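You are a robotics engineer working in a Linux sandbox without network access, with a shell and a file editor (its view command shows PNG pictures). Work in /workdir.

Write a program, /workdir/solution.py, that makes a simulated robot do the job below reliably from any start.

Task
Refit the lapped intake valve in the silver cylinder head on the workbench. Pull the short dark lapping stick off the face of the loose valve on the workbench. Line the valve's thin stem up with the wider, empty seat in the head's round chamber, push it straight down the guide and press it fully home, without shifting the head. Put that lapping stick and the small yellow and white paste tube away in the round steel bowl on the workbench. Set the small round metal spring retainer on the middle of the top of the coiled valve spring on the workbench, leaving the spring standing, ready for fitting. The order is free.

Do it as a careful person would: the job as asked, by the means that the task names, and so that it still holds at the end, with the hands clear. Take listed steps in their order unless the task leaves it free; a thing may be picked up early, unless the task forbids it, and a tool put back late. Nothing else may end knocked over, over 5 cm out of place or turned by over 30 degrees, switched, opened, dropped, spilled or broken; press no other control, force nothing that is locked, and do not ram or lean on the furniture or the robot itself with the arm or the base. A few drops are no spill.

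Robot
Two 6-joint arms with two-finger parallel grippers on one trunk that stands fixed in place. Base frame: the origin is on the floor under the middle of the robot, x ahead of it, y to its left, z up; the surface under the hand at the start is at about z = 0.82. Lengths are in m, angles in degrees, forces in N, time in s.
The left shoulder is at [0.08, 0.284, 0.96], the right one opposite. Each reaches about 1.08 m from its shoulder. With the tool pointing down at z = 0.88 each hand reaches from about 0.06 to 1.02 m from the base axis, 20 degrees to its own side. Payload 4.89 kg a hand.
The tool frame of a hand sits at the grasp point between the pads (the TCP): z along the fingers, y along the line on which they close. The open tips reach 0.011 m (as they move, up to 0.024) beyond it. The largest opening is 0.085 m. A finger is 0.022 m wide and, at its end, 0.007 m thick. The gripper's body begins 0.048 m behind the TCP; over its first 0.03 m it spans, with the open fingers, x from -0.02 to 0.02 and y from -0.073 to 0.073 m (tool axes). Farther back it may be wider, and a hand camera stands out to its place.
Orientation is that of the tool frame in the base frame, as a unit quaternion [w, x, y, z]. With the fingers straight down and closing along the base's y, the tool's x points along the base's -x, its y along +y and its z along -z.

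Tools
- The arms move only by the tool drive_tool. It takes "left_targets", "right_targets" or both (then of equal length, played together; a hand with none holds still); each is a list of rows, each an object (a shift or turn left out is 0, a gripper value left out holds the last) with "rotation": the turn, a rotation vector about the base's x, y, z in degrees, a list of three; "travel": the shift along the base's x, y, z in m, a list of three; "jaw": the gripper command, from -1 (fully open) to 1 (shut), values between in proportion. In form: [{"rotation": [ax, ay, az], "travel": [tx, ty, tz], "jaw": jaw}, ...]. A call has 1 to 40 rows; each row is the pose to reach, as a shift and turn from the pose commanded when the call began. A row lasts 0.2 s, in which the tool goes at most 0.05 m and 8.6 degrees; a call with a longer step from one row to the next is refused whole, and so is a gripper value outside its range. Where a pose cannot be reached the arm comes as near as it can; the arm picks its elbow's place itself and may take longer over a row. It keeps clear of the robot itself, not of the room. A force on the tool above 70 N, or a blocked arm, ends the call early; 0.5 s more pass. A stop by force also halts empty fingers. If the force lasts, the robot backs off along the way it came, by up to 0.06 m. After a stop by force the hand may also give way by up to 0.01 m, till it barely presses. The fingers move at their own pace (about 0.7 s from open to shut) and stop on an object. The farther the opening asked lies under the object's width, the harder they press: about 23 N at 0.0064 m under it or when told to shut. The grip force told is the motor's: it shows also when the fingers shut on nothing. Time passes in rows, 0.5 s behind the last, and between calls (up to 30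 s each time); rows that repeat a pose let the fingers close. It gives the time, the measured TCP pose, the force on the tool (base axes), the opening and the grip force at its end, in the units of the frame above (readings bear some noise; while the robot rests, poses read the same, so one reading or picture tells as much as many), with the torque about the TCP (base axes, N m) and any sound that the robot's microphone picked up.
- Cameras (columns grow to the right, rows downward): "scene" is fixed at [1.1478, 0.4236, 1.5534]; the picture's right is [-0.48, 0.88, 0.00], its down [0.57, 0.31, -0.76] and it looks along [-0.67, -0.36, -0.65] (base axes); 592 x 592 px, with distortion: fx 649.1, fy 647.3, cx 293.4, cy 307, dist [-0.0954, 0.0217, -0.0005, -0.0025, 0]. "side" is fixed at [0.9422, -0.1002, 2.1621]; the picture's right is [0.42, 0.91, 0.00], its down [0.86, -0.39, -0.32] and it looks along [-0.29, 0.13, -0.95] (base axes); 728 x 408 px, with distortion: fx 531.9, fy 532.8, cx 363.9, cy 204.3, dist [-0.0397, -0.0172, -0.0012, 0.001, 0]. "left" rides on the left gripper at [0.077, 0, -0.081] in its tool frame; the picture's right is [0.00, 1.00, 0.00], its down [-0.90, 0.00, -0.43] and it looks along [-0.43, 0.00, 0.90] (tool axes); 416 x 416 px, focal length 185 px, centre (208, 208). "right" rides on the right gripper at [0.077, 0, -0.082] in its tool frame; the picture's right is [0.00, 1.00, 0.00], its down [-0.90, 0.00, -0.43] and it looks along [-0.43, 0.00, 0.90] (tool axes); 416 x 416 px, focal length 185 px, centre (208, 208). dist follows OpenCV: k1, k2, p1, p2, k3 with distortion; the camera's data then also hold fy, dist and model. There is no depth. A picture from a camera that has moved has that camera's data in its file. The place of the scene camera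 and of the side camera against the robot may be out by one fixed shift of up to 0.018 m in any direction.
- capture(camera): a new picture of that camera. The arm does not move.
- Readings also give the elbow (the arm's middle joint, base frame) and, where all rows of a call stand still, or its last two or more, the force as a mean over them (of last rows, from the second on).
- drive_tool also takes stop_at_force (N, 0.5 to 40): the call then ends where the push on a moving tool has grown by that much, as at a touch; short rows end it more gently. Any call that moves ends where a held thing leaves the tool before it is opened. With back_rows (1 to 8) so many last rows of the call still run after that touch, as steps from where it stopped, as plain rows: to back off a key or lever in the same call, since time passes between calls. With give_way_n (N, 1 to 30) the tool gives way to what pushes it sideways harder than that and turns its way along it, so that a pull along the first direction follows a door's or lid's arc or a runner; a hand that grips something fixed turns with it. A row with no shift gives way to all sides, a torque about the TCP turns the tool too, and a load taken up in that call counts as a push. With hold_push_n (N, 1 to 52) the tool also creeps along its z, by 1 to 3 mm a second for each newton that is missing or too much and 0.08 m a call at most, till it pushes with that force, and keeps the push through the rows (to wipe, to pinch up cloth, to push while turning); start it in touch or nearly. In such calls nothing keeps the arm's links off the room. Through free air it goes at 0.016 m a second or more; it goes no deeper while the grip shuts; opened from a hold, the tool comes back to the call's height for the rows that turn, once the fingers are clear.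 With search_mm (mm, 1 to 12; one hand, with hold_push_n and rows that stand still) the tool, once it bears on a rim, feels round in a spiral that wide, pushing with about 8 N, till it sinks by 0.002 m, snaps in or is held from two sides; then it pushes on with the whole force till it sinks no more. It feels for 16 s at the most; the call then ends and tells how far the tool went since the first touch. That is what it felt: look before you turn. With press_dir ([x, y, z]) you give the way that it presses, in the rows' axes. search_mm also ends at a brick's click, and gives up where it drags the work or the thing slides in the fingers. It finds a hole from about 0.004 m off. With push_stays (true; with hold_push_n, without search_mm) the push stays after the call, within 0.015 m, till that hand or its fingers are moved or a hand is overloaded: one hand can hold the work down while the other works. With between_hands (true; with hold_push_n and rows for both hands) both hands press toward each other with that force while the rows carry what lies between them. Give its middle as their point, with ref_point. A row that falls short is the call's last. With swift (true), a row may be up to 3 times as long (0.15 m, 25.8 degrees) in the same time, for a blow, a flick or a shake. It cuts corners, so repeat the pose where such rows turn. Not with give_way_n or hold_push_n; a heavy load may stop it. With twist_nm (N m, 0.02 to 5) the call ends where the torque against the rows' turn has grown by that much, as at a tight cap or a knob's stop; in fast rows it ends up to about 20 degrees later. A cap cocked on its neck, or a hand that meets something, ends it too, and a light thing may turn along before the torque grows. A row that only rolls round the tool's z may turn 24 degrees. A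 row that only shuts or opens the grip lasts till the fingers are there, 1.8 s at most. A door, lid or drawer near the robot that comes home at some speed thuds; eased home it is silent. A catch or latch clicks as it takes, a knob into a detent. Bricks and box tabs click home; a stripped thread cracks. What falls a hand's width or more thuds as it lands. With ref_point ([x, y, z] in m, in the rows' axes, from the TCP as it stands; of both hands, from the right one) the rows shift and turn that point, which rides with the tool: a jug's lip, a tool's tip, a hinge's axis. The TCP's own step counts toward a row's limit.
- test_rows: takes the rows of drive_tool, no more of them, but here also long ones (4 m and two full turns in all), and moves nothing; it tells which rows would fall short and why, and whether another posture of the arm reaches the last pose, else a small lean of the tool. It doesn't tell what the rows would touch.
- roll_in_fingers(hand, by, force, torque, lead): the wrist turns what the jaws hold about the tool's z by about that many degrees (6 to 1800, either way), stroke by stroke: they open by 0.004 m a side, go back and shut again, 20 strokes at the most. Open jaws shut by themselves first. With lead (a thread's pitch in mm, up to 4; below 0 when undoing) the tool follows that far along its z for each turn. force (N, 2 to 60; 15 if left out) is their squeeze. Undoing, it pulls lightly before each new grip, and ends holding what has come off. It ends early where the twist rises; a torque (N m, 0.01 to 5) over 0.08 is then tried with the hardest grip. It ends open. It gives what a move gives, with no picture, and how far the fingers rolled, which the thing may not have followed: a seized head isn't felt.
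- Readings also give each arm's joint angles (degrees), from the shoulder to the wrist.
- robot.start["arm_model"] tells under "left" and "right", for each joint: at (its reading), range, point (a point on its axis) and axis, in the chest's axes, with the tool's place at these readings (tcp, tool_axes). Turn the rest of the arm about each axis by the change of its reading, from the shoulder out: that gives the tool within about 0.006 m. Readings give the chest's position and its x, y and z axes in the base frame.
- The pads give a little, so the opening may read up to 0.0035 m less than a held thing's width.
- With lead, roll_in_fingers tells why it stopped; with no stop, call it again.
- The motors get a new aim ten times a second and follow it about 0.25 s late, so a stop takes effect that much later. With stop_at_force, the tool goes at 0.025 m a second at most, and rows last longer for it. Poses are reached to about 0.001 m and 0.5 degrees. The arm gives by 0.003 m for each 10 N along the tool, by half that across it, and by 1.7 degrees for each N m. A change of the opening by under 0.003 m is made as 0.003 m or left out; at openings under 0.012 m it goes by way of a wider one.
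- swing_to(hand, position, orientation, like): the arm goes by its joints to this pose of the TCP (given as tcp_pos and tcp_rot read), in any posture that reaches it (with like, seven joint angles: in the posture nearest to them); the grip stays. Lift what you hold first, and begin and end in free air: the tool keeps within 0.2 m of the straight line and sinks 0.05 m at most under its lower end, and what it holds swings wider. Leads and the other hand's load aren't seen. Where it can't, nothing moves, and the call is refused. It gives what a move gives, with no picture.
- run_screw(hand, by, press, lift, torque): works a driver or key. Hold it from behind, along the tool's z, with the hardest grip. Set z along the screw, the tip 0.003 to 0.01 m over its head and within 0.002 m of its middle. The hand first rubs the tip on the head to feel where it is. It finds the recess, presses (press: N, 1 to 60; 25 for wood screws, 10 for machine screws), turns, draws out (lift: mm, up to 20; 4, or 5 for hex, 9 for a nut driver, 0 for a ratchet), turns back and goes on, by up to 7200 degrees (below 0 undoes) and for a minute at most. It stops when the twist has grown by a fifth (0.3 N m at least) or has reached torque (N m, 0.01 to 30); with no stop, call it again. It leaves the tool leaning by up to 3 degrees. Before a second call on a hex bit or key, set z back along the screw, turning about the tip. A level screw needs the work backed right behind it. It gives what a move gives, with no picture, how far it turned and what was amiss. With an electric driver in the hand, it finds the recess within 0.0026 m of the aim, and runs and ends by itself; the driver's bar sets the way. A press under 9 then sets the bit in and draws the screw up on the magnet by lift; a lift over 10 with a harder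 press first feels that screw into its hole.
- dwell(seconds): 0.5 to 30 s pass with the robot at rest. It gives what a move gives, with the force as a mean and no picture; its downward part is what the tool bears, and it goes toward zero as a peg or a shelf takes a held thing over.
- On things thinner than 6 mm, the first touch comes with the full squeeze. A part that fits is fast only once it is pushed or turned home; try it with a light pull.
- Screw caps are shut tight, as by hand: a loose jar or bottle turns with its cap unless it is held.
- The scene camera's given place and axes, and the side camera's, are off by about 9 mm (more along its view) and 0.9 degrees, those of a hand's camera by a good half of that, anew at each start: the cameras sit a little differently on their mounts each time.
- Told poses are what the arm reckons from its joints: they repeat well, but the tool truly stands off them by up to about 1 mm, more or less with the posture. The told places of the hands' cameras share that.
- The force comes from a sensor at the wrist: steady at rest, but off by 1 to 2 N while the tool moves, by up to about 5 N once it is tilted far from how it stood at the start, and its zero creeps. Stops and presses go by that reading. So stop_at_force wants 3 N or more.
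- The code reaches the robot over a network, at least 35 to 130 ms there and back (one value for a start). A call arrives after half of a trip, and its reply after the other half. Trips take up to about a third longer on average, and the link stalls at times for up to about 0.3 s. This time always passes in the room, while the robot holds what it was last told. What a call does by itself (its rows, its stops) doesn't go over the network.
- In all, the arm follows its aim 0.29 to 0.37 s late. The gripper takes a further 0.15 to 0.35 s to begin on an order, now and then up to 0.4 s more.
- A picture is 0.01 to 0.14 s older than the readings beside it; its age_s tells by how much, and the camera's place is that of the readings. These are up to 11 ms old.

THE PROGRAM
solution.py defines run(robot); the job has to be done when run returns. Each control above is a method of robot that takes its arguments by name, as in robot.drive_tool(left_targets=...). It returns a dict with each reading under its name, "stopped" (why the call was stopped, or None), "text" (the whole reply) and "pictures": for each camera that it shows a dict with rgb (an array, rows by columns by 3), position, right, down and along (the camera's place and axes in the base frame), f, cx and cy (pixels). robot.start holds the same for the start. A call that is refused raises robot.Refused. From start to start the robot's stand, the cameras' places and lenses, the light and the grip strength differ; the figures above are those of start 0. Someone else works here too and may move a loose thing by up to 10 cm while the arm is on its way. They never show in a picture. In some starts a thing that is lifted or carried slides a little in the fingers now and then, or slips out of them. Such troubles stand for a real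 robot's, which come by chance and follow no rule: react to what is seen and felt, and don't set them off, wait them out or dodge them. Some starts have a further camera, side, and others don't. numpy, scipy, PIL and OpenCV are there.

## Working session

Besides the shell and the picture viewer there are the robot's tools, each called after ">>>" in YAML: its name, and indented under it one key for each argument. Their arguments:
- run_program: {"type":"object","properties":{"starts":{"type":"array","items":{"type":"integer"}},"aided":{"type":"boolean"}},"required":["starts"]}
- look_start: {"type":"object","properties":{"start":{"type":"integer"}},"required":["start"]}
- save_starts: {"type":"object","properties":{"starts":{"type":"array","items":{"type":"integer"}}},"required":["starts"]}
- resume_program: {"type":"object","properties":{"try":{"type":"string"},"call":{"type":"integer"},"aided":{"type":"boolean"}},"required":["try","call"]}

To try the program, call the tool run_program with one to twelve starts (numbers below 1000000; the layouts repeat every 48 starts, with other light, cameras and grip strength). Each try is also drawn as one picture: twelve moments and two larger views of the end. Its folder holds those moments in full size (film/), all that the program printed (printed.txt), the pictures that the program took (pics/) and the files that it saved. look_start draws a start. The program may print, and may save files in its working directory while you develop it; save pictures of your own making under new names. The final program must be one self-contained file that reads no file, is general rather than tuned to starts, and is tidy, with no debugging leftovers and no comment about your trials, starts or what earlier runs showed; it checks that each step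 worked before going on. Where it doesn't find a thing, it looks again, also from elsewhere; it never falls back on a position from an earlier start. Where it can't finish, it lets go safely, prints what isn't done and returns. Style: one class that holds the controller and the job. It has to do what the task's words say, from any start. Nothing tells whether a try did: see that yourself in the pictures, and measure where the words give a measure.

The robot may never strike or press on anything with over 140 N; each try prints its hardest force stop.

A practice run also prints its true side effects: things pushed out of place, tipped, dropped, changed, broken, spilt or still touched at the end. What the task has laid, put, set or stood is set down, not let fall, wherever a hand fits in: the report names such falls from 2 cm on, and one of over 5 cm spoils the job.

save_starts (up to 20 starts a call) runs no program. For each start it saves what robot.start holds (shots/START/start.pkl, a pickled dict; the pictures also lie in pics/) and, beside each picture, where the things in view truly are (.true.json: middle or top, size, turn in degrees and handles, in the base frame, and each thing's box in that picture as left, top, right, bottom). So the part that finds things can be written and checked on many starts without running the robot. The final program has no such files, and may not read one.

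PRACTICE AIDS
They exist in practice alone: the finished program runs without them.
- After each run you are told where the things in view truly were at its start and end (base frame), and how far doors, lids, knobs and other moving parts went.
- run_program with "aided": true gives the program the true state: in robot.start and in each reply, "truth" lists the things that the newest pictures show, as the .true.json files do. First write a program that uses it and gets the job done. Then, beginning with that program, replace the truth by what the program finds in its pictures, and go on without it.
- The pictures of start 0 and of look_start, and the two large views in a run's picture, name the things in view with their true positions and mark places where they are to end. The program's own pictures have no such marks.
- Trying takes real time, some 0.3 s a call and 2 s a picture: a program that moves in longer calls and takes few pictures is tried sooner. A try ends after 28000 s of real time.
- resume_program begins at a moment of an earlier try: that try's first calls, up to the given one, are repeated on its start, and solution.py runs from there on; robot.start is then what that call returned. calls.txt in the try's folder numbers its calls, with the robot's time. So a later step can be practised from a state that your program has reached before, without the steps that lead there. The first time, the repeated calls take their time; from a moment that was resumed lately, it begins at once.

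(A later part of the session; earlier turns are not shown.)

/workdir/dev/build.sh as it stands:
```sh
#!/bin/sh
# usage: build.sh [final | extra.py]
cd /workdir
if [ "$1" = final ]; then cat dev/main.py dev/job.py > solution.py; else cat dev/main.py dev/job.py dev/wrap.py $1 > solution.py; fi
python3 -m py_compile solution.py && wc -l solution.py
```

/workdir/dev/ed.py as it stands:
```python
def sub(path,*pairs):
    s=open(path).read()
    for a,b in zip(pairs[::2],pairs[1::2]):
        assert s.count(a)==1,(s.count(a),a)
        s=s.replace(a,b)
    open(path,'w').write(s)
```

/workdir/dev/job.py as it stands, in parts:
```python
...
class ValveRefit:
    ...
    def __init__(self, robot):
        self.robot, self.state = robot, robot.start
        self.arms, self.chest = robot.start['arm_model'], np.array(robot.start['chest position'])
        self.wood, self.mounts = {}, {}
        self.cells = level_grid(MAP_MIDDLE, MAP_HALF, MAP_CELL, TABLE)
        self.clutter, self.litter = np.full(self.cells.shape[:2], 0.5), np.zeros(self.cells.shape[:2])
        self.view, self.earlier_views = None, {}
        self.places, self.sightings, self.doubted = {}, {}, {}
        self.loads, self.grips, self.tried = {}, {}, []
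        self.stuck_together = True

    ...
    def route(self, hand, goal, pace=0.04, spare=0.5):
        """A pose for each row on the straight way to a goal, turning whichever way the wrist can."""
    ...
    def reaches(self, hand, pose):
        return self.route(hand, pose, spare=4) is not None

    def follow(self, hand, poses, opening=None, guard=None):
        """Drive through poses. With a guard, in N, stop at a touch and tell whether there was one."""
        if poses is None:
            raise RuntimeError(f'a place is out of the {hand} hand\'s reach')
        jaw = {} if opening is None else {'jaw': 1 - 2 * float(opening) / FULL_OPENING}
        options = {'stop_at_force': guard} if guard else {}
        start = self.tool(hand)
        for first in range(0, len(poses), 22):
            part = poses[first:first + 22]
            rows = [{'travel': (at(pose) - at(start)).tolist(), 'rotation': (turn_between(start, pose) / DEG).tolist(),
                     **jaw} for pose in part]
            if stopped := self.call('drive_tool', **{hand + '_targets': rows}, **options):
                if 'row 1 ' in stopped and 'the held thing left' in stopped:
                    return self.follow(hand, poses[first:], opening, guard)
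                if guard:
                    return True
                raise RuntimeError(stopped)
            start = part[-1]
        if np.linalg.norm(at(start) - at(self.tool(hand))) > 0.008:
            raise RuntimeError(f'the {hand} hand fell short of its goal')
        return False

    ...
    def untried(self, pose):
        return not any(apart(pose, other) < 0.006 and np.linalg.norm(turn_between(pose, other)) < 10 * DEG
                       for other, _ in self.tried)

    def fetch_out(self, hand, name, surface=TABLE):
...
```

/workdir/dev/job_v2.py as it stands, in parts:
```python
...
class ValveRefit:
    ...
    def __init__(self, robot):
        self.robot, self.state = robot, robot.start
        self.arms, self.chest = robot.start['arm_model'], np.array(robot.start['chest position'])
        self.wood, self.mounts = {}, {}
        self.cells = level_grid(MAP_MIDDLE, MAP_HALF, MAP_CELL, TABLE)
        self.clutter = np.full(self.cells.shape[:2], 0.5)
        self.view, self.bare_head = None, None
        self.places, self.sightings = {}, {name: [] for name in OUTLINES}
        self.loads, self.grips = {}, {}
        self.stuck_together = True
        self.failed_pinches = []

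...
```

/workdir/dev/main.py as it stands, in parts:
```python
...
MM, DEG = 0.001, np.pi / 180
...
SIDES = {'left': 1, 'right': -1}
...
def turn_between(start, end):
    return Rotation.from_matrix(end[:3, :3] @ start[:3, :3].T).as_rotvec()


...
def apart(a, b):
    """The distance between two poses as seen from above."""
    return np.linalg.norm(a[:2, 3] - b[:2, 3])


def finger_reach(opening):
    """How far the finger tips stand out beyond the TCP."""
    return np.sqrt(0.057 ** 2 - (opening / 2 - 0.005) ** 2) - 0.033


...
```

```bash
cd /workdir; n=$(grep -n "slipped out of the right" runs/030_start57627/log.txt | sed -n 2p | cut -d: -f1); tail -n +$((n-4)) runs/030_start57627/log.txt | grep -vE "^   #.*(park)|pic " | cut -c1-170 | head -110
```

```text
   #124 t=262 R [ 549.9 -272.4  845.2] yaw 16 lean 0 e [ 0.1 -0.2 -0.8] F [0.5, 0.0, 0.0] w 51.7  take<g
   #125 jaws right 0.0 -> 30.4 F [0.7, 0.6, 0.0]
   #126 t=266 R [ 549.4 -272.5  920.4] yaw 16 lean 0 e [-0.7 -0.1  0.1] F [1.0, 0.3, -0.2] w 30.4  travel<lay_in_bowl
      TEXT ['heard: thud', 'stopped in row 11 (right hand): the held thing left the tool; the commanded pose is now the measured one']
PRINT Trouble: the tube slipped out of the right hand.
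clear_hands
   #128 t=270 R [ 687.5 -192.6  960.2] yaw 22 lean 1 e [ 0.2  0.2 -0.5] F [0.6, 0.3, -0.3] w 0.0  back_off<attempt
put_away tube
pick_up tube right
fallen_on_head tube
   -> False
find tube right
   #131 t=278 R [ 766.6 -191.5 1019.7] yaw 0 lean 0 e [-0.9  0.3 -0.3] F [0.8, 0.0, 0.1] w 0.0  travel<look_down
   #132 t=283 R [ 768.3 -192.6  930.4] yaw -0 lean 0 e [ 0.8 -0.8  0.4] F [0.3, 0.3, 0.0] w 0.0  travel<look_down
      spot tube 30 0.54 [ 674.6 -194.8  830. ] yaw -155 | 0.36 [ 690.9 -270.1  830. ] yaw 79
   #135 t=286 R [ 748.6 -196.6  929. ] yaw 0 lean 0 e [-0.1 -0.4 -1. ] F [0.5, 0.3, -0.2] w 0.0  travel<look_down
      spot tube 31 0.57 [ 674.8 -194.8  830. ] yaw -155 | 0.39 [ 691.6 -268.1  830. ] yaw -121
      fit <genexpr> 0.78 d [-0.5  0.5 10.4] rot [-6.6 13.5 -0. ]
      fit <genexpr> 0.25 d [-0.2  3.3  0.4] rot [ 3.   8.8 -0.8]
   found tube [ 674.8 -194.8  835.2] yaw -155
fetch_out right tube
   #138 t=292 R [ 684.7 -189.6  894.3] yaw 115 lean 0 e [-0.8  0.3  0.5] F [1.0, 0.0, -0.4] w 0.0  travel<fetch_out
   #139 t=293 R [ 685.9 -190.3  886.6] yaw 115 lean 0 e [ 0.4 -0.4 -0.4] F [0.7, 0.3, -0.1] w 0.0  travel<fetch_out
      TEXT ['stopped in row 11 (right hand): the force on the tool changed by as much as was asked; the commanded pose now ']
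   #140 t=296 R [ 686.3 -190.1  862.4] yaw 115 lean 0 e [ 0.8 -0.2 15.4] F [0.4, 0.6, 1.8] w 0.0 TOUCH fetch_out<g
   #141 t=297 R [ 686.3 -190.2  862.2] yaw 115 lean 0 e [ 0.  -0.1  1.3] F [0.5, 0.3, 3.0] w 0.0  rise<fetch_out
   #142 t=301 R [ 631.2 -214.9  861.7] yaw 114 lean 0 e [-0.6  0.4 -0.5] F [1.6, 0.8, 2.2] w 0.0  fetch_out<g
   #143 t=302 R [ 631.3 -214.9  901.2] yaw 115 lean 0 e [-0.1 -0.1 -0.5] F [0.2, -0.2, -0.5] w 0.0  back_off<fetch_out
fallen_on_head tube
   -> False
find tube right
   #144 t=303 R [ 631.4 -214.8  980. ] yaw 115 lean 0 e [0.1 0.1 0.2] F [0.5, 0.0, -0.7] w 0.0  travel<look_down
   #145 t=307 R [ 694.3 -221.4  979.5] yaw 0 lean 0 e [-0.  -0.2 -0.3] F [0.2, 0.1, 0.6] w 0.0  travel<look_down
   #146 t=310 R [ 694.3 -221.7  930.1] yaw 0 lean 0 e [-0.  -0.5  0.1] F [0.2, -0.1, 0.2] w 0.0  travel<look_down
      spot tube 32 0.84 [ 641.3 -206.9  830. ] yaw -150 | 0.37 [ 653.8 -196.5  830. ] yaw 48
   #149 t=313 R [ 715.6 -208.1  930. ] yaw -0 lean 0 e [0.1 0.4 0. ] F [0.3, -0.1, -0.1] w 0.0  travel<look_down
      spot tube 33 0.90 [ 642.1 -206.3  830. ] yaw -150 | 0.43 [ 690.5 -273.7  830. ] yaw 79
   found tube [ 642.1 -206.3  830. ] yaw -150
fetch_out right tube
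   #153 t=321 R [ 579.4 -242.2  894.9] yaw -150 lean 45 e [-0.2  0.  -0.3] F [2.3, -2.4, -2.4] w 28.8  travel<fetch_out
   #154 t=323 R [ 579.5 -242.2  874.4] yaw -150 lean 45 e [-0.1  0.   0.4] F [2.1, -2.9, -2.4] w 28.8  travel<fetch_out
   #155 t=327 R [ 604.6 -227.9  845.9] yaw -150 lean 45 e [0.4 0.2 0.2] F [2.4, -3.1, -2.3] w 28.8  fetch_out<g
   #156 t=328 R [ 604.6 -228.   845.8] yaw -150 lean 45 e [ 0.  -0.1 -0.1] F [2.2, -2.8, -2.4] w 28.8  back_off<fetch_out
   #157 jaws right 0.0 -> 14.3 F [2.6, -3.1, 0.1]
   #158 t=332 R [ 569.9 -247.5  849. ] yaw -150 lean 45 e [ 0.1  0.4 -1.3] F [3.0, -2.5, -2.9] w 14.3  fetch_out<g
lay_aside right
   #159 t=333 R [ 570.1 -247.4  869.7] yaw -150 lean 45 e [ 0.2  0.1 -0.1] F [2.3, -2.8, -3.3] w 14.3  travel<lay_aside
   #160 t=335 R [ 482.3 -302.   876.4] yaw -150 lean 45 e [-0.1 -0.2  0.1] F [2.5, -2.6, -3.3] w 14.3  travel<lay_aside
      TEXT ['stopped in row 13 (right hand): the force on the tool changed by as much as was asked; the commanded pose now ']
   #161 t=339 R [ 482.6 -302.1  846.1] yaw -150 lean 45 e [ 0.2 -0.3 29.8] F [2.6, -2.8, -2.4] w 14.3 TOUCH lay_aside<g
   #162 jaws right 22.3 -> 22.4 F [2.5, -2.5, -2.8]
      TEXT ["right hand out of reach, approached as far as the arm can: row 1 (row 1: the arm would meet the robot's body; "]
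PRINT Trouble: the right hand fell short of its goal.
clear_hands
      TEXT ["right hand out of reach, approached as far as the arm can: row 1 (row 1: the arm would meet the robot's body; "]
PRINT Trouble: the right hand fell short of its goal.
put_away tube
pick_up tube right
fallen_on_head tube
   -> False
find tube right
   #168 t=352 R [ 583.7 -243.3  929.4] yaw 30 lean 0 e [-0.4  0.1 -0.6] F [0.7, -0.3, -0.3] w 22.4  travel<look_down
      spot tube 34 0.91 [ 520.9 -279.1  830. ] yaw -150 | 0.37 [ 536.9 -268.5  830. ] yaw 34
   found tube [ 520.9 -279.1  830. ] yaw -150
take right tube
   #171 t=355 R [ 515.6 -281.5  886. ] yaw 30 lean 0 e [-0.1  0.6  0. ] F [1.3, 0.1, -0.6] w 52.4  travel<take
      fit <genexpr> 0.60 d [5.3 0.2 0. ] rot [0.  0.  0.1]
      fit <genexpr> 0.29 d [2.3 2.6 0. ] rot [0.  0.  0.4]
   #174 t=359 R [ 515.9 -282.1  846. ] yaw 31 lean 0 e [ 0.2 -0.   0. ] F [0.6, 0.3, 0.0] w 52.4  take<g
   #175 jaws right 0.0 -> 30.4 F [0.8, 0.0, 0.1]
      TEXT ['stopped in row 5 (right hand): the held thing left the tool; the commanded pose is now the measured one']
PRINT Trouble: the tube slipped out of the right hand.
clear_hands
   #177 t=366 R [ 515.5 -282.2  952.9] yaw 31 lean 0 e [ 0.2 -0.1 -0.1] F [0.8, -0.3, 0.1] w 0.0  back_off<attempt
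put_away tube
pick_up tube right
fallen_on_head tube
   -> False
find tube right
   #179 t=371 R [ 584.5 -242.5  930.6] yaw 30 lean 1 e [ 0.2 -0.1  0.6] F [0.5, 0.1, 0.6] w 0.0  travel<look_down
      spot tube 36 0.91 [ 523.4 -277.7  830. ] yaw -148 | 0.37 [ 540.2 -268.7  830. ] yaw 34
   found tube [ 523.4 -277.7  830. ] yaw -148
take right tube
   #182 t=375 R [ 518.7 -280.6  886.3] yaw 33 lean 0 e [0.3 0.3 0.3] F [1.2, -0.2, 0.2] w 51.7  travel<take
      fit <genexpr> 0.63 d [5.1 0.3 0. ] rot [ 0.   0.  -0.3]
      fit <genexpr> 0.28 d [2.2 2.6 0. ] rot [0.  0.  0.6]
   #185 t=379 R [ 518.5 -280.8  846. ] yaw 33 lean 0 e [0.1 0.1 0. ] F [0.8, 0.5, 0.2] w 51.7  take<g
   #186 jaws right 0.0 -> 30.4 F [1.2, 0.3, 1.1]
   #187 t=384 R [ 518.2 -281.3  919.6] yaw 33 lean 0 e [-0.4 -0.5 -0.7] F [0.7, 0.0, -0.6] w 30.4  travel<lay_in_bowl
      TEXT ['stopped in row 7 (right hand): the held thing left the tool; the commanded pose is now the measured one']
PRINT Trouble: the tube slipped out of the right hand.
clear_hands
   #189 t=387 R [ 645.5 -263.7  960.8] yaw 33 lean 1 e [-0.2  0.1 -0.2] F [1.0, 0.2, 0.6] w 0.0  back_off<attempt
put_away tube
pick_up tube right
fallen_on_head tube
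   -> False
find tube right
   #192 t=395 R [ 725.4 -262.9 1074. ] yaw -0 lean 1 e [ 0.1 -0.6  0.2] F [0.5, 0.1, 0.5] w 0.0  travel<look_down
   #194 t=404 R [ 725.  -261.8  929.9] yaw 0 lean 0 e [-0.3  0.5 -0.1] F [0.9, 0.2, 0.1] w 0.0  travel<look_down
      spot tube 38 0.73 [ 654.1 -251.6  830. ] yaw -103 | 0.42 [ 661.9 -237.6  830. ] yaw 59
   found tube [ 654.1 -251.6  830. ] yaw -103
fetch_out right tube
   #197 t=408 R [ 725.  -261.9  965.1] yaw 0 lean 0 e [-0.1 -0.1  0.1] F [1.2, -0.6, -0.2] w 0.0  travel<fetch_out
   #198 t=411 R [ 650.4 -267.4  964.7] yaw -103 lean 0 e [-0.1 -0.2 -0.3] F [0.9, -0.4, 0.0] w 40.0  travel<fetch_out
   #199 t=416 R [ 650.7 -267.3  884.4] yaw -103 lean 0 e [ 0.2 -0.1 -0. ] F [0.1, 0.0, 0.5] w 40.0  travel<fetch_out
      TEXT ['stopped in row 12 (right hand): the force on the tool changed by as much as was asked; the commanded pose now ']
   #200 t=419 R [ 651.  -267.3  855.7] yaw -103 lean 0 e [ 0.5 -0.1 11.3] F [1.4, -0.1, 0.9] w 40.0 TOUCH fetch_out<g
   #201 t=420 R [ 649.7 -266.6  884.4] yaw -102 lean 0 e [-0.8  0.6 -0. ] F [0.5, 0.3, 0.2] w 40.0  fetch_out<g
PRINT Trouble: the right hand cannot get at the tube.
```

```bash
cd /workdir/dev; python3 - <<'E'
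from ed import sub
sub('main.py',
"""def finger_reach(opening):
""", """def alike(a, b):
    return apart(a, b) < 0.006 and np.linalg.norm(turn_between(a, b)) < 10 * DEG


def finger_reach(opening):
""")
sub('job.py',
"""        self.loads, self.grips, self.tried = {}, {}, []
""", """        self.loads, self.grips = {}, {}
        self.tried, self.shortfalls = [], {hand: [] for hand in SIDES}
""",
"""        return self.route(hand, pose, spare=4) is not None
""", """        \"\"\"Whether the arm can get to a pose by its model, and has not fallen short of a like one.\"\"\"
        doubtful = any(alike(pose, other) for other in self.shortfalls[hand])
        return not doubtful and self.route(hand, pose, spare=4) is not None
""",
"""            raise RuntimeError(f'the {hand} hand fell short of its goal')
""", """            self.shortfalls[hand].append(start)
            raise RuntimeError(f'the {hand} hand fell short of its goal')
""",
"""        return not any(apart(pose, other) < 0.006 and np.linalg.norm(turn_between(pose, other)) < 10 * DEG
                       for other, _ in self.tried)
""", """        return not any(alike(pose, other) for other, _ in self.tried)
""")
E
cd ..; grep -l "fell short" runs/*/printed.txt | tr '\n' ' '; dev/build.sh
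```

```text
runs/015_start34/printed.txt runs/024_start18/printed.txt runs/030_start57627/printed.txt 1449 solution.py
```

>>> run_program:
  starts: [110016,115201,120002,124803,129604,134405,139206,144007,148808,153609,158410,163211]

```text
start 110016: the program ran to its end; ended at 613 s after 297 calls; force stops 0; side effects: none; picture: runs/031_start110016/film.png
truly, at the start (base frame, m): intake valve middle [0.585, 0.1, 0.835], turned -136.0 degrees; intake valve guide top [0.624, -0.058, 0.834], turned 15.0 degrees; lapping stick middle [0.648, 0.076, 0.829], turned -136.0 degrees; steel wash bowl middle [0.83, 0.06, 0.85], turned -90.0 degrees; valve paste tube middle [0.529, -0.22, 0.829], turned 10.0 degrees; spring retainer middle [0.43, 0.24, 0.823], turned -90.0 degrees; valve spring middle [0.55, 0.28, 0.838], turned -90.0 degrees; exhaust valve middle [0.63, -0.083, 0.867], turned 15.0 degrees; cylinder head middle [0.615, -0.069, 0.865], turned 15.0 degrees; tube cap middle [0.499, -0.22, 0.83], turned 10.0 degrees; wire brush middle [0.658, -0.309, 0.828], turned -110.0 degrees; cotton rag middle [0.578, 0.476, 0.821], its own corners [[0.47, 0.582, 0.822], [0.471, 0.367, 0.822], [0.689, 0.368, 0.821], [0.685, 0.588, 0.822]], 98% lying open; steel valve tray middle [0.75, 0.26, 0.842], turned -84.0 degrees; torch middle [0.88, 0.47, 0.842], turned -75.0 degrees; oil can middle [0.87, -0.35, 0.913], turned 70.0 degrees
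truly, at the end (base frame, m): intake valve middle [0.624, -0.058, 0.867], turned -13.0 degrees; lapping stick middle [0.842, 0.041, 0.831], turned 123.0 degrees; steel wash bowl middle [0.83, 0.058, 0.85], turned -90.0 degrees; valve paste tube middle [0.826, 0.07, 0.833], turned 43.0 degrees; spring retainer middle [0.55, 0.28, 0.859], turned -90.0 degrees; valve spring middle [0.55, 0.28, 0.838], turned -90.0 degrees; bottle cap middle [0.35, -0.7, 1.019], turned -90.0 degrees; labelled petrol bottle middle [0.35, -0.7, 0.921], turned -90.0 degrees; paint brush middle [0.55, -0.58, 0.827], turned -70.0 degrees; cotton rag middle [0.578, 0.476, 0.821], its own corners [[0.47, 0.582, 0.822], [0.471, 0.367, 0.822], [0.689, 0.368, 0.821], [0.685, 0.588, 0.822]], 98% lying open; wire brush middle [0.658, -0.309, 0.828], turned -110.0 degrees
truly, parts that move: left workbench drawer slides from 0 (shut) to 320 (open) mm: 0 at the start, 0 to 0 on the way, 0 at the end
t=613 All is done.

start 115201: the program ran to its end; ended at 519 s after 252 calls; force stops 0; side effects: none; picture: runs/031_start115201/film.png
truly, at the start (base frame, m): intake valve middle [0.585, 0.0, 0.835], turned -136.0 degrees; intake valve guide top [0.624, -0.158, 0.834], turned 15.0 degrees; lapping stick middle [0.648, -0.024, 0.829], turned -136.0 degrees; steel wash bowl middle [0.83, -0.04, 0.85], turned -90.0 degrees; valve paste tube middle [0.529, -0.32, 0.829], turned 10.0 degrees; spring retainer middle [0.43, 0.14, 0.823], turned -90.0 degrees; valve spring middle [0.55, 0.18, 0.838], turned -90.0 degrees; exhaust valve middle [0.63, -0.183, 0.867], turned 15.0 degrees; cylinder head middle [0.615, -0.169, 0.865], turned 15.0 degrees; cotton rag middle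 [0.578, 0.376, 0.821], its own corners [[0.47, 0.482, 0.822], [0.471, 0.267, 0.822], [0.689, 0.268, 0.821], [0.685, 0.488, 0.822]], 98% lying open; tube cap middle [0.499, -0.32, 0.83], turned 10.0 degrees; steel valve tray middle [0.75, 0.16, 0.842], turned -84.0 degrees; wire brush middle [0.658, -0.409, 0.828], turned -110.0 degrees
truly, at the end (base frame, m): intake valve middle [0.624, -0.158, 0.867], turned -16.0 degrees; lapping stick middle [0.839, -0.058, 0.832], turned 117.0 degrees; steel wash bowl middle [0.83, -0.042, 0.85], turned -90.0 degrees; valve paste tube middle [0.826, -0.029, 0.833], turned 39.0 degrees; spring retainer middle [0.55, 0.18, 0.859], turned -89.0 degrees; valve spring middle [0.55, 0.18, 0.838], turned -90.0 degrees; bottle cap middle [0.35, -0.8, 1.019], turned -90.0 degrees; labelled petrol bottle middle [0.35, -0.8, 0.921], turned -90.0 degrees; cotton rag middle [0.578, 0.376, 0.821], its own corners [[0.47, 0.482, 0.822], [0.471, 0.267, 0.822], [0.689, 0.268, 0.821], [0.685, 0.488, 0.822]], 98% lying open; paint brush middle [0.55, -0.68, 0.827], turned -70.0 degrees; wire brush middle [0.658, -0.409, 0.828], turned -110.0 degrees
truly, parts that move: right workbench drawer slides from 0 (shut) to 320 (open) mm: 0 at the start, 0 to 0 on the way, 0 at the end; left workbench drawer slides from 0 (shut) to 320 (open) mm: 0 at the start, 0 to 0 on the way, 0 at the end
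t=519 All is done.

start 120002: the program ran to its end; ended at 638 s after 303 calls; force stops 0; side effects: none; picture: runs/031_start120002/film.png
truly, at the start (base frame, m): intake valve middle [0.585, 0.05, 0.835], turned -136.0 degrees; intake valve guide top [0.624, -0.108, 0.834], turned 15.0 degrees; lapping stick middle [0.648, 0.026, 0.829], turned -136.0 degrees; steel wash bowl middle [0.83, 0.01, 0.85], turned -90.0 degrees; valve paste tube middle [0.529, -0.27, 0.829], turned 10.0 degrees; spring retainer middle [0.43, 0.19, 0.823], turned -90.0 degrees; valve spring middle [0.55, 0.23, 0.838], turned -90.0 degrees; exhaust valve middle [0.63, -0.133, 0.867], turned 15.0 degrees; cylinder head middle [0.615, -0.119, 0.865], turned 15.0 degrees; tube cap middle [0.499, -0.27, 0.83], turned 10.0 degrees; wire brush middle [0.658, -0.359, 0.828], turned -110.0 degrees; steel valve tray middle [0.75, 0.21, 0.842], turned -84.0 degrees; cotton rag middle [0.578, 0.426, 0.821], its own corners [[0.47, 0.532, 0.822], [0.471, 0.317, 0.822], [0.689, 0.318, 0.821], [0.685, 0.538, 0.822]], 98% lying open
truly, at the end (base frame, m): intake valve middle [0.624, -0.108, 0.867], turned -31.0 degrees; intake valve guide top [0.624, -0.108, 0.834], turned 15.0 degrees; lapping stick middle [0.842, -0.01, 0.832], turned 119.0 degrees; steel wash bowl middle [0.83, 0.009, 0.85], turned -90.0 degrees; valve paste tube middle [0.83, 0.022, 0.833], turned 39.0 degrees; spring retainer middle [0.55, 0.23, 0.859], turned -90.0 degrees; valve spring middle [0.55, 0.23, 0.838], turned -90.0 degrees; bottle cap middle [0.35, -0.75, 1.019], turned -90.0 degrees; labelled petrol bottle middle [0.35, -0.75, 0.921], turned -90.0 degrees; cotton rag middle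 [0.578, 0.426, 0.821], its own corners [[0.47, 0.532, 0.822], [0.471, 0.317, 0.822], [0.689, 0.318, 0.821], [0.685, 0.538, 0.822]], 98% lying open; paint brush middle [0.55, -0.63, 0.827], turned -70.0 degrees; wire brush middle [0.658, -0.359, 0.828], turned -110.0 degrees
truly, parts that move: right workbench drawer slides from 0 (shut) to 320 (open) mm: 0 at the start, 0 to 0 on the way, 0 at the end; left workbench drawer slides from 0 (shut) to 320 (open) mm: 0 at the start, 0 to 0 on the way, 0 at the end
t=360 Trouble: the valve slipped out of the left hand.
t=440 Trouble: the valve slipped out of the left hand.
t=638 All is done.

start 124803: the program ran to its end; ended at 508 s after 236 calls; force stops 0; side effects: none; picture: runs/031_start124803/film.png
truly, at the start (base frame, m): intake valve middle [0.585, 0.1, 0.835], turned -136.0 degrees; lapping stick middle [0.648, 0.076, 0.829], turned -136.0 degrees; steel wash bowl middle [0.83, 0.06, 0.85], turned -90.0 degrees; valve paste tube middle [0.529, -0.22, 0.829], turned 10.0 degrees; spring retainer middle [0.43, 0.24, 0.823], turned -90.0 degrees; valve spring middle [0.55, 0.28, 0.838], turned -90.0 degrees; exhaust valve middle [0.63, -0.083, 0.867], turned 15.0 degrees; cylinder head middle [0.615, -0.069, 0.865], turned 15.0 degrees; tube cap middle [0.499, -0.22, 0.83], turned 10.0 degrees; wire brush middle [0.658, -0.309, 0.828], turned -110.0 degrees; cotton rag middle [0.578, 0.476, 0.821], its own corners [[0.47, 0.583, 0.822], [0.471, 0.367, 0.822], [0.689, 0.368, 0.821], [0.685, 0.588, 0.822]], 98% lying open; steel valve tray middle [0.75, 0.26, 0.842], turned -84.0 degrees
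truly, at the end (base frame, m): intake valve middle [0.624, -0.058, 0.867], turned -12.0 degrees; lapping stick middle [0.843, 0.04, 0.831], turned 124.0 degrees; steel wash bowl middle [0.831, 0.058, 0.85], turned -89.0 degrees; valve paste tube middle [0.825, 0.071, 0.833], turned 109.0 degrees; spring retainer middle [0.55, 0.281, 0.859], turned -90.0 degrees; valve spring middle [0.55, 0.28, 0.838], turned -90.0 degrees; bottle cap middle [0.35, -0.7, 1.019], turned -90.0 degrees; labelled petrol bottle middle [0.35, -0.7, 0.921], turned -90.0 degrees; paint brush middle [0.55, -0.58, 0.827], turned -70.0 degrees; cotton rag middle [0.578, 0.476, 0.821], its own corners [[0.47, 0.583, 0.822], [0.471, 0.367, 0.822], [0.689, 0.368, 0.821], [0.685, 0.588, 0.822]], 98% lying open; wire brush middle [0.658, -0.309, 0.828], turned -110.0 degrees
truly, parts that move: right workbench drawer slides from 0 (shut) to 320 (open) mm: 0 at the start, 0 to 0 on the way, 0 at the end; left workbench drawer slides from 0 (shut) to 320 (open) mm: 0 at the start, 0 to 0 on the way, 0 at the end
t=508 All is done.

start 129604: the program ran to its end; ended at 519 s after 243 calls; force stops 0; side effects: none; picture: runs/031_start129604/film.png
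truly, at the start (base frame, m): intake valve middle [0.585, 0.0, 0.835], turned -136.0 degrees; intake valve guide top [0.624, -0.158, 0.834], turned 15.0 degrees; lapping stick middle [0.648, -0.024, 0.829], turned -136.0 degrees; steel wash bowl middle [0.83, -0.04, 0.85], turned -90.0 degrees; valve paste tube middle [0.529, -0.32, 0.829], turned 10.0 degrees; spring retainer middle [0.43, 0.14, 0.823], turned -90.0 degrees; valve spring middle [0.55, 0.18, 0.838], turned -90.0 degrees; exhaust valve middle [0.63, -0.183, 0.867], turned 15.0 degrees; wire brush middle [0.658, -0.409, 0.828], turned -110.0 degrees; cylinder head middle [0.615, -0.169, 0.865], turned 15.0 degrees; tube cap middle [0.499, -0.32, 0.83], turned 10.0 degrees; oil can middle [0.87, -0.45, 0.913], turned 70.0 degrees; steel valve tray middle [0.75, 0.16, 0.842], turned -84.0 degrees; cotton rag middle [0.578, 0.376, 0.821], its own corners [[0.47, 0.483, 0.822], [0.471, 0.267, 0.822], [0.689, 0.268, 0.821], [0.685, 0.488, 0.822]], 98% lying open; funnel middle [0.85, -0.66, 0.882], turned -90.0 degrees; paint brush middle [0.55, -0.68, 0.827], turned -70.0 degrees
truly, at the end (base frame, m): intake valve middle [0.624, -0.158, 0.867], turned -12.0 degrees; intake valve guide top [0.624, -0.158, 0.834], turned 15.0 degrees; lapping stick middle [0.84, -0.062, 0.831], turned -64.0 degrees; steel wash bowl middle [0.832, -0.042, 0.85], turned -91.0 degrees; valve paste tube middle [0.826, -0.029, 0.833], turned 42.0 degrees; spring retainer middle [0.551, 0.18, 0.859], turned -90.0 degrees; valve spring middle [0.55, 0.18, 0.838], turned -90.0 degrees; labelled petrol bottle middle [0.35, -0.8, 0.921], turned -90.0 degrees; cotton rag middle [0.578, 0.376, 0.821], its own corners [[0.47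, 0.483, 0.822], [0.471, 0.267, 0.822], [0.689, 0.268, 0.821], [0.685, 0.488, 0.822]], 98% lying open; paint brush middle [0.55, -0.68, 0.827], turned -70.0 degrees; wire brush middle [0.658, -0.409, 0.828], turned -110.0 degrees
truly, parts that move: right workbench drawer slides from 0 (shut) to 320 (open) mm: 0 at the start, 0 to 0 on the way, 0 at the end; left workbench drawer slides from 0 (shut) to 320 (open) mm: 0 at the start, 0 to 0 on the way, 0 at the end
t=518 All is done.

start 134405: the program ran to its end; ended at 502 s after 239 calls; force stops 0; side effects: none; picture: runs/031_start134405/film.png
truly, at the start (base frame, m): intake valve middle [0.585, 0.05, 0.835], turned -136.0 degrees; intake valve guide top [0.624, -0.108, 0.834], turned 15.0 degrees; lapping stick middle [0.648, 0.026, 0.829], turned -136.0 degrees; steel wash bowl middle [0.83, 0.01, 0.85], turned -90.0 degrees; valve paste tube middle [0.529, -0.27, 0.829], turned 10.0 degrees; spring retainer middle [0.43, 0.19, 0.823], turned -90.0 degrees; valve spring middle [0.55, 0.23, 0.838], turned -90.0 degrees; exhaust valve middle [0.63, -0.133, 0.867], turned 15.0 degrees; cylinder head middle [0.615, -0.119, 0.865], turned 15.0 degrees; tube cap middle [0.499, -0.27, 0.83], turned 10.0 degrees; cotton rag middle [0.578, 0.426, 0.821], its own corners [[0.47, 0.533, 0.822], [0.471, 0.317, 0.822], [0.689, 0.318, 0.821], [0.685, 0.538, 0.822]], 98% lying open; wire brush middle [0.658, -0.359, 0.828], turned -110.0 degrees; steel valve tray middle [0.75, 0.21, 0.842], turned -84.0 degrees
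truly, at the end (base frame, m): intake valve middle [0.624, -0.108, 0.867], turned -12.0 degrees; intake valve guide top [0.624, -0.108, 0.834], turned 15.0 degrees; lapping stick middle [0.841, -0.01, 0.831], turned 120.0 degrees; steel wash bowl middle [0.831, 0.009, 0.85], turned -90.0 degrees; valve paste tube middle [0.825, 0.022, 0.833], turned 40.0 degrees; spring retainer middle [0.549, 0.23, 0.859], turned -90.0 degrees; valve spring middle [0.55, 0.23, 0.838], turned -90.0 degrees; bottle cap middle [0.35, -0.75, 1.019], turned -90.0 degrees; labelled petrol bottle middle [0.35, -0.75, 0.921], turned -90.0 degrees; cotton rag middle [0.578, 0.426, 0.821], its own corners [[0.47, 0.533, 0.822], [0.471, 0.317, 0.822], [0.689, 0.318, 0.821], [0.685, 0.538, 0.822]], 98% lying open; paint brush middle [0.55, -0.63, 0.827], turned -70.0 degrees; wire brush middle [0.658, -0.359, 0.828], turned -110.0 degrees
truly, parts that move: left workbench drawer slides from 0 (shut) to 320 (open) mm: 0 at the start, 0 to 0 on the way, 0 at the end
t=502 All is done.

start 139206: the program ran to its end; ended at 874 s after 441 calls; force stops 0; side effects: none; picture: runs/031_start139206/film.png
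truly, at the start (base frame, m): intake valve middle [0.585, 0.1, 0.835], turned -136.0 degrees; lapping stick middle [0.648, 0.076, 0.829], turned -136.0 degrees; steel wash bowl middle [0.83, 0.06, 0.85], turned -90.0 degrees; valve paste tube middle [0.529, -0.22, 0.829], turned 10.0 degrees; spring retainer middle [0.43, 0.24, 0.823], turned -90.0 degrees; valve spring middle [0.55, 0.28, 0.838], turned -90.0 degrees; cotton rag middle [0.578, 0.476, 0.821], its own corners [[0.47, 0.583, 0.822], [0.471, 0.367, 0.822], [0.689, 0.368, 0.821], [0.685, 0.588, 0.822]], 98% lying open; exhaust valve middle [0.63, -0.083, 0.867], turned 15.0 degrees; cylinder head middle [0.615, -0.069, 0.865], turned 15.0 degrees; steel valve tray middle [0.75, 0.26, 0.842], turned -84.0 degrees; tube cap middle [0.499, -0.22, 0.83], turned 10.0 degrees; torch middle [0.88, 0.47, 0.842], turned -75.0 degrees; wire brush middle [0.658, -0.309, 0.828], turned -110.0 degrees
truly, at the end (base frame, m): intake valve middle [0.624, -0.058, 0.867], turned 121.0 degrees; lapping stick middle [0.843, 0.041, 0.831], turned 123.0 degrees; steel wash bowl middle [0.83, 0.058, 0.85], turned -90.0 degrees; valve paste tube middle [0.826, 0.07, 0.833], turned 44.0 degrees; spring retainer middle [0.549, 0.28, 0.859], turned -90.0 degrees; valve spring middle [0.55, 0.28, 0.838], turned -90.0 degrees; bottle cap middle [0.35, -0.7, 1.019], turned -90.0 degrees; labelled petrol bottle middle [0.35, -0.7, 0.921], turned -90.0 degrees; paint brush middle [0.55, -0.58, 0.827], turned -70.0 degrees; cotton rag middle [0.578, 0.476, 0.821], its own corners [[0.47, 0.583, 0.822], [0.471, 0.367, 0.822], [0.689, 0.368, 0.821], [0.685, 0.588, 0.822]], 98% lying open; wire brush middle [0.658, -0.309, 0.828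], turned -110.0 degrees
truly, parts that move: right workbench drawer slides from 0 (shut) to 320 (open) mm: 0 at the start, 0 to 0 on the way, 0 at the end; left workbench drawer slides from 0 (shut) to 320 (open) mm: 0 at the start, 0 to 0 on the way, 0 at the end
t=370 Trouble: the valve slipped out of the left hand.
t=477 Trouble: the valve slipped out of the right hand.
t=575 Trouble: the valve slipped out of the right hand.
t=874 All is done.

start 144007: the program ran to its end; ended at 505 s after 238 calls; force stops 0; side effects: none; picture: runs/031_start144007/film.png
truly, at the start (base frame, m): intake valve middle [0.585, 0.0, 0.835], turned -136.0 degrees; intake valve guide top [0.624, -0.158, 0.834], turned 15.0 degrees; lapping stick middle [0.648, -0.024, 0.829], turned -136.0 degrees; steel wash bowl middle [0.83, -0.04, 0.85], turned -90.0 degrees; valve paste tube middle [0.529, -0.32, 0.829], turned 10.0 degrees; spring retainer middle [0.43, 0.14, 0.823], turned -90.0 degrees; valve spring middle [0.55, 0.18, 0.838], turned -90.0 degrees; exhaust valve middle [0.63, -0.183, 0.867], turned 15.0 degrees; cylinder head middle [0.615, -0.169, 0.865], turned 15.0 degrees; cotton rag middle [0.578, 0.376, 0.821], its own corners [[0.47, 0.482, 0.822], [0.471, 0.267, 0.822], [0.689, 0.268, 0.821], [0.685, 0.488, 0.822]], 98% lying open; tube cap middle [0.499, -0.32, 0.83], turned 10.0 degrees; wire brush middle [0.658, -0.409, 0.828], turned -110.0 degrees; steel valve tray middle [0.75, 0.16, 0.842], turned -84.0 degrees
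truly, at the end (base frame, m): intake valve middle [0.624, -0.158, 0.867], turned -12.0 degrees; lapping stick middle [0.838, -0.059, 0.831], turned -64.0 degrees; steel wash bowl middle [0.83, -0.04, 0.85], turned -90.0 degrees; valve paste tube middle [0.826, -0.028, 0.833], turned 38.0 degrees; spring retainer middle [0.55, 0.181, 0.859], turned -90.0 degrees; valve spring middle [0.55, 0.18, 0.838], turned -90.0 degrees; bottle cap middle [0.35, -0.8, 1.019], turned -90.0 degrees; labelled petrol bottle middle [0.35, -0.8, 0.921], turned -90.0 degrees; cotton rag middle [0.578, 0.376, 0.821], its own corners [[0.47, 0.482, 0.822], [0.471, 0.267, 0.822], [0.689, 0.268, 0.821], [0.685, 0.488, 0.822]], 98% lying open; paint brush middle [0.55, -0.68, 0.827], turned -70.0 degrees; wire brush middle [0.658, -0.409, 0.828], turned -110.0 degrees
truly, parts that move: left workbench drawer slides from 0 (shut) to 320 (open) mm: 0 at the start, 0 to 0 on the way, 0 at the end
t=505 All is done.

start 148808: the program ran to its end; ended at 560 s after 269 calls; force stops 0; side effects: none; picture: runs/031_start148808/film.png
truly, at the start (base frame, m): intake valve middle [0.585, 0.05, 0.835], turned -136.0 degrees; intake valve guide top [0.624, -0.108, 0.834], turned 15.0 degrees; lapping stick middle [0.648, 0.026, 0.829], turned -136.0 degrees; steel wash bowl middle [0.83, 0.01, 0.85], turned -90.0 degrees; valve paste tube middle [0.529, -0.27, 0.829], turned 10.0 degrees; spring retainer middle [0.43, 0.19, 0.823], turned -90.0 degrees; valve spring middle [0.55, 0.23, 0.838], turned -90.0 degrees; exhaust valve middle [0.63, -0.133, 0.867], turned 15.0 degrees; cylinder head middle [0.615, -0.119, 0.865], turned 15.0 degrees; tube cap middle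 [0.499, -0.27, 0.83], turned 10.0 degrees; cotton rag middle [0.578, 0.426, 0.821], its own corners [[0.47, 0.532, 0.822], [0.471, 0.317, 0.822], [0.689, 0.318, 0.821], [0.685, 0.538, 0.822]], 98% lying open; steel valve tray middle [0.75, 0.21, 0.842], turned -84.0 degrees; wire brush middle [0.658, -0.359, 0.828], turned -110.0 degrees
truly, at the end (base frame, m): intake valve middle [0.624, -0.108, 0.867], turned 35.0 degrees; intake valve guide top [0.624, -0.108, 0.834], turned 15.0 degrees; lapping stick middle [0.84, -0.006, 0.831], turned 120.0 degrees; steel wash bowl middle [0.83, 0.009, 0.85], turned -90.0 degrees; valve paste tube middle [0.826, 0.02, 0.833], turned 41.0 degrees; spring retainer middle [0.54, 0.178, 0.859], turned -91.0 degrees; valve spring middle [0.539, 0.178, 0.838], turned -88.0 degrees; bottle cap middle [0.35, -0.75, 1.019], turned -90.0 degrees; labelled petrol bottle middle [0.35, -0.75, 0.921], turned -90.0 degrees; cotton rag middle [0.578, 0.426, 0.821], its own corners [[0.47, 0.532, 0.822], [0.471, 0.317, 0.822], [0.689, 0.318, 0.821], [0.685, 0.538, 0.822]], 98% lying open; paint brush middle [0.55, -0.63, 0.827], turned -70.0 degrees; wire brush middle [0.658, -0.359, 0.828], turned -110.0 degrees
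truly, parts that move: left workbench drawer slides from 0 (shut) to 320 (open) mm: 0 at the start, 0 to 0 on the way, 0 at the end
t=360 Trouble: the valve slipped out of the left hand.
t=560 All is done.

start 153609: the program ran to its end; ended at 744 s after 371 calls; force stops 0; side effects: none; picture: runs/031_start153609/film.png
truly, at the start (base frame, m): intake valve middle [0.585, 0.1, 0.835], turned -136.0 degrees; intake valve guide top [0.624, -0.058, 0.834], turned 15.0 degrees; lapping stick middle [0.648, 0.076, 0.829], turned -136.0 degrees; steel wash bowl middle [0.83, 0.06, 0.85], turned -90.0 degrees; valve paste tube middle [0.529, -0.22, 0.829], turned 10.0 degrees; spring retainer middle [0.43, 0.24, 0.823], turned -90.0 degrees; valve spring middle [0.55, 0.28, 0.838], turned -90.0 degrees; exhaust valve middle [0.63, -0.083, 0.867], turned 15.0 degrees; cylinder head middle [0.615, -0.069, 0.865], turned 15.0 degrees; steel valve tray middle [0.75, 0.26, 0.842], turned -84.0 degrees; tube cap middle [0.499, -0.22, 0.83], turned 10.0 degrees; cotton rag middle [0.578, 0.476, 0.821], its own corners [[0.47, 0.583, 0.822], [0.471, 0.367, 0.822], [0.689, 0.368, 0.821], [0.685, 0.588, 0.822]], 98% lying open; wire brush middle [0.658, -0.309, 0.828], turned -110.0 degrees; torch middle [0.88, 0.47, 0.842], turned -75.0 degrees
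truly, at the end (base frame, m): intake valve middle [0.624, -0.058, 0.867], turned -2.0 degrees; lapping stick middle [0.843, 0.041, 0.831], turned 124.0 degrees; steel wash bowl middle [0.83, 0.058, 0.85], turned -90.0 degrees; valve paste tube middle [0.827, 0.071, 0.833], turned 43.0 degrees; spring retainer middle [0.55, 0.28, 0.859], turned -90.0 degrees; valve spring middle [0.55, 0.28, 0.838], turned -90.0 degrees; bottle cap middle [0.35, -0.7, 1.019], turned -90.0 degrees; labelled petrol bottle middle [0.35, -0.7, 0.921], turned -90.0 degrees; paint brush middle [0.55, -0.58, 0.827], turned -70.0 degrees; cotton rag middle [0.578, 0.476, 0.821], its own corners [[0.47, 0.583, 0.822], [0.471, 0.367, 0.822], [0.689, 0.368, 0.821], [0.685, 0.588, 0.822]], 98% lying open; wire brush middle [0.658, -0.309, 0.828], turned -110.0 degrees
truly, parts that move: left workbench drawer slides from 0 (shut) to 320 (open) mm: 0 at the start, 0 to 0 on the way, 0 at the end
t=509 Trouble: the stem does not go down the guide.
t=537 Trouble: the valve slipped out of the right hand.
t=744 All is done.

start 158410: the program ran to its end; ended at 496 s after 236 calls; force stops 0; side effects: none; picture: runs/031_start158410/film.png
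truly, at the start (base frame, m): intake valve middle [0.585, 0.0, 0.835], turned -136.0 degrees; intake valve guide top [0.624, -0.158, 0.834], turned 15.0 degrees; lapping stick middle [0.648, -0.024, 0.829], turned -136.0 degrees; steel wash bowl middle [0.83, -0.04, 0.85], turned -90.0 degrees; valve paste tube middle [0.529, -0.32, 0.829], turned 10.0 degrees; spring retainer middle [0.43, 0.14, 0.823], turned -90.0 degrees; valve spring middle [0.55, 0.18, 0.838], turned -90.0 degrees; exhaust valve middle [0.63, -0.183, 0.867], turned 15.0 degrees; cylinder head middle [0.615, -0.169, 0.865], turned 15.0 degrees; cotton rag middle [0.578, 0.376, 0.821], its own corners [[0.47, 0.482, 0.822], [0.471, 0.267, 0.822], [0.689, 0.268, 0.821], [0.685, 0.488, 0.822]], 98% lying open; tube cap middle [0.499, -0.32, 0.83], turned 10.0 degrees; steel valve tray middle [0.75, 0.16, 0.842], turned -84.0 degrees; wire brush middle [0.658, -0.409, 0.828], turned -110.0 degrees; torch middle [0.88, 0.37, 0.842], turned -75.0 degrees
truly, at the end (base frame, m): intake valve middle [0.623, -0.158, 0.867], turned -8.0 degrees; intake valve guide top [0.624, -0.158, 0.834], turned 15.0 degrees; lapping stick middle [0.839, -0.059, 0.832], turned -64.0 degrees; steel wash bowl middle [0.832, -0.042, 0.85], turned -90.0 degrees; valve paste tube middle [0.826, -0.028, 0.833], turned 37.0 degrees; spring retainer middle [0.55, 0.18, 0.859], turned -90.0 degrees; valve spring middle [0.55, 0.18, 0.838], turned -90.0 degrees; bottle cap middle [0.35, -0.8, 1.019], turned -90.0 degrees; labelled petrol bottle middle [0.35, -0.8, 0.921], turned -90.0 degrees; cotton rag middle [0.578, 0.376, 0.821], its own corners [[0.47, 0.482, 0.822], [0.471, 0.267, 0.822], [0.689, 0.268, 0.821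], [0.685, 0.488, 0.822]], 98% lying open; paint brush middle [0.55, -0.68, 0.827], turned -70.0 degrees; wire brush middle [0.658, -0.409, 0.828], turned -110.0 degrees
truly, parts that move: left workbench drawer slides from 0 (shut) to 320 (open) mm: 0 at the start, 0 to 0 on the way, 0 at the end
t=496 All is done.

start 163211: the program ran to its end; ended at 519 s after 236 calls; force stops 0; side effects: none; picture: runs/031_start163211/film.png
truly, at the start (base frame, m): intake valve middle [0.585, 0.05, 0.835], turned -136.0 degrees; intake valve guide top [0.624, -0.108, 0.834], turned 15.0 degrees; lapping stick middle [0.648, 0.026, 0.829], turned -136.0 degrees; steel wash bowl middle [0.83, 0.01, 0.85], turned -90.0 degrees; valve paste tube middle [0.529, -0.27, 0.829], turned 10.0 degrees; spring retainer middle [0.43, 0.19, 0.823], turned -90.0 degrees; valve spring middle [0.55, 0.23, 0.838], turned -90.0 degrees; exhaust valve middle [0.63, -0.133, 0.867], turned 15.0 degrees; cylinder head middle [0.615, -0.119, 0.865], turned 15.0 degrees; tube cap middle [0.499, -0.27, 0.83], turned 10.0 degrees; wire brush middle [0.658, -0.359, 0.828], turned -110.0 degrees; cotton rag middle [0.578, 0.426, 0.821], its own corners [[0.47, 0.533, 0.822], [0.471, 0.317, 0.822], [0.689, 0.318, 0.821], [0.685, 0.538, 0.822]], 98% lying open; steel valve tray middle [0.75, 0.21, 0.842], turned -84.0 degrees
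truly, at the end (base frame, m): intake valve middle [0.624, -0.108, 0.867], turned -11.0 degrees; intake valve guide top [0.624, -0.108, 0.834], turned 15.0 degrees; lapping stick middle [0.839, -0.006, 0.831], turned 119.0 degrees; steel wash bowl middle [0.831, 0.009, 0.85], turned -91.0 degrees; valve paste tube middle [0.827, 0.023, 0.833], turned 38.0 degrees; spring retainer middle [0.55, 0.23, 0.859], turned -90.0 degrees; valve spring middle [0.55, 0.23, 0.838], turned -90.0 degrees; bottle cap middle [0.35, -0.75, 1.019], turned -90.0 degrees; labelled petrol bottle middle [0.35, -0.75, 0.921], turned -90.0 degrees; cotton rag middle [0.578, 0.426, 0.821], its own corners [[0.47, 0.533, 0.822], [0.471, 0.317, 0.822], [0.689, 0.318, 0.821], [0.685, 0.538, 0.822]], 98% lying open; paint brush middle [0.55, -0.63, 0.827], turned -70.0 degrees; wire brush middle [0.658, -0.359, 0.828], turned -110.0 degrees
truly, parts that move: left workbench drawer slides from 0 (shut) to 320 (open) mm: 0 at the start, 0 to 0 on the way, 0 at the end
t=519 All is done.
```

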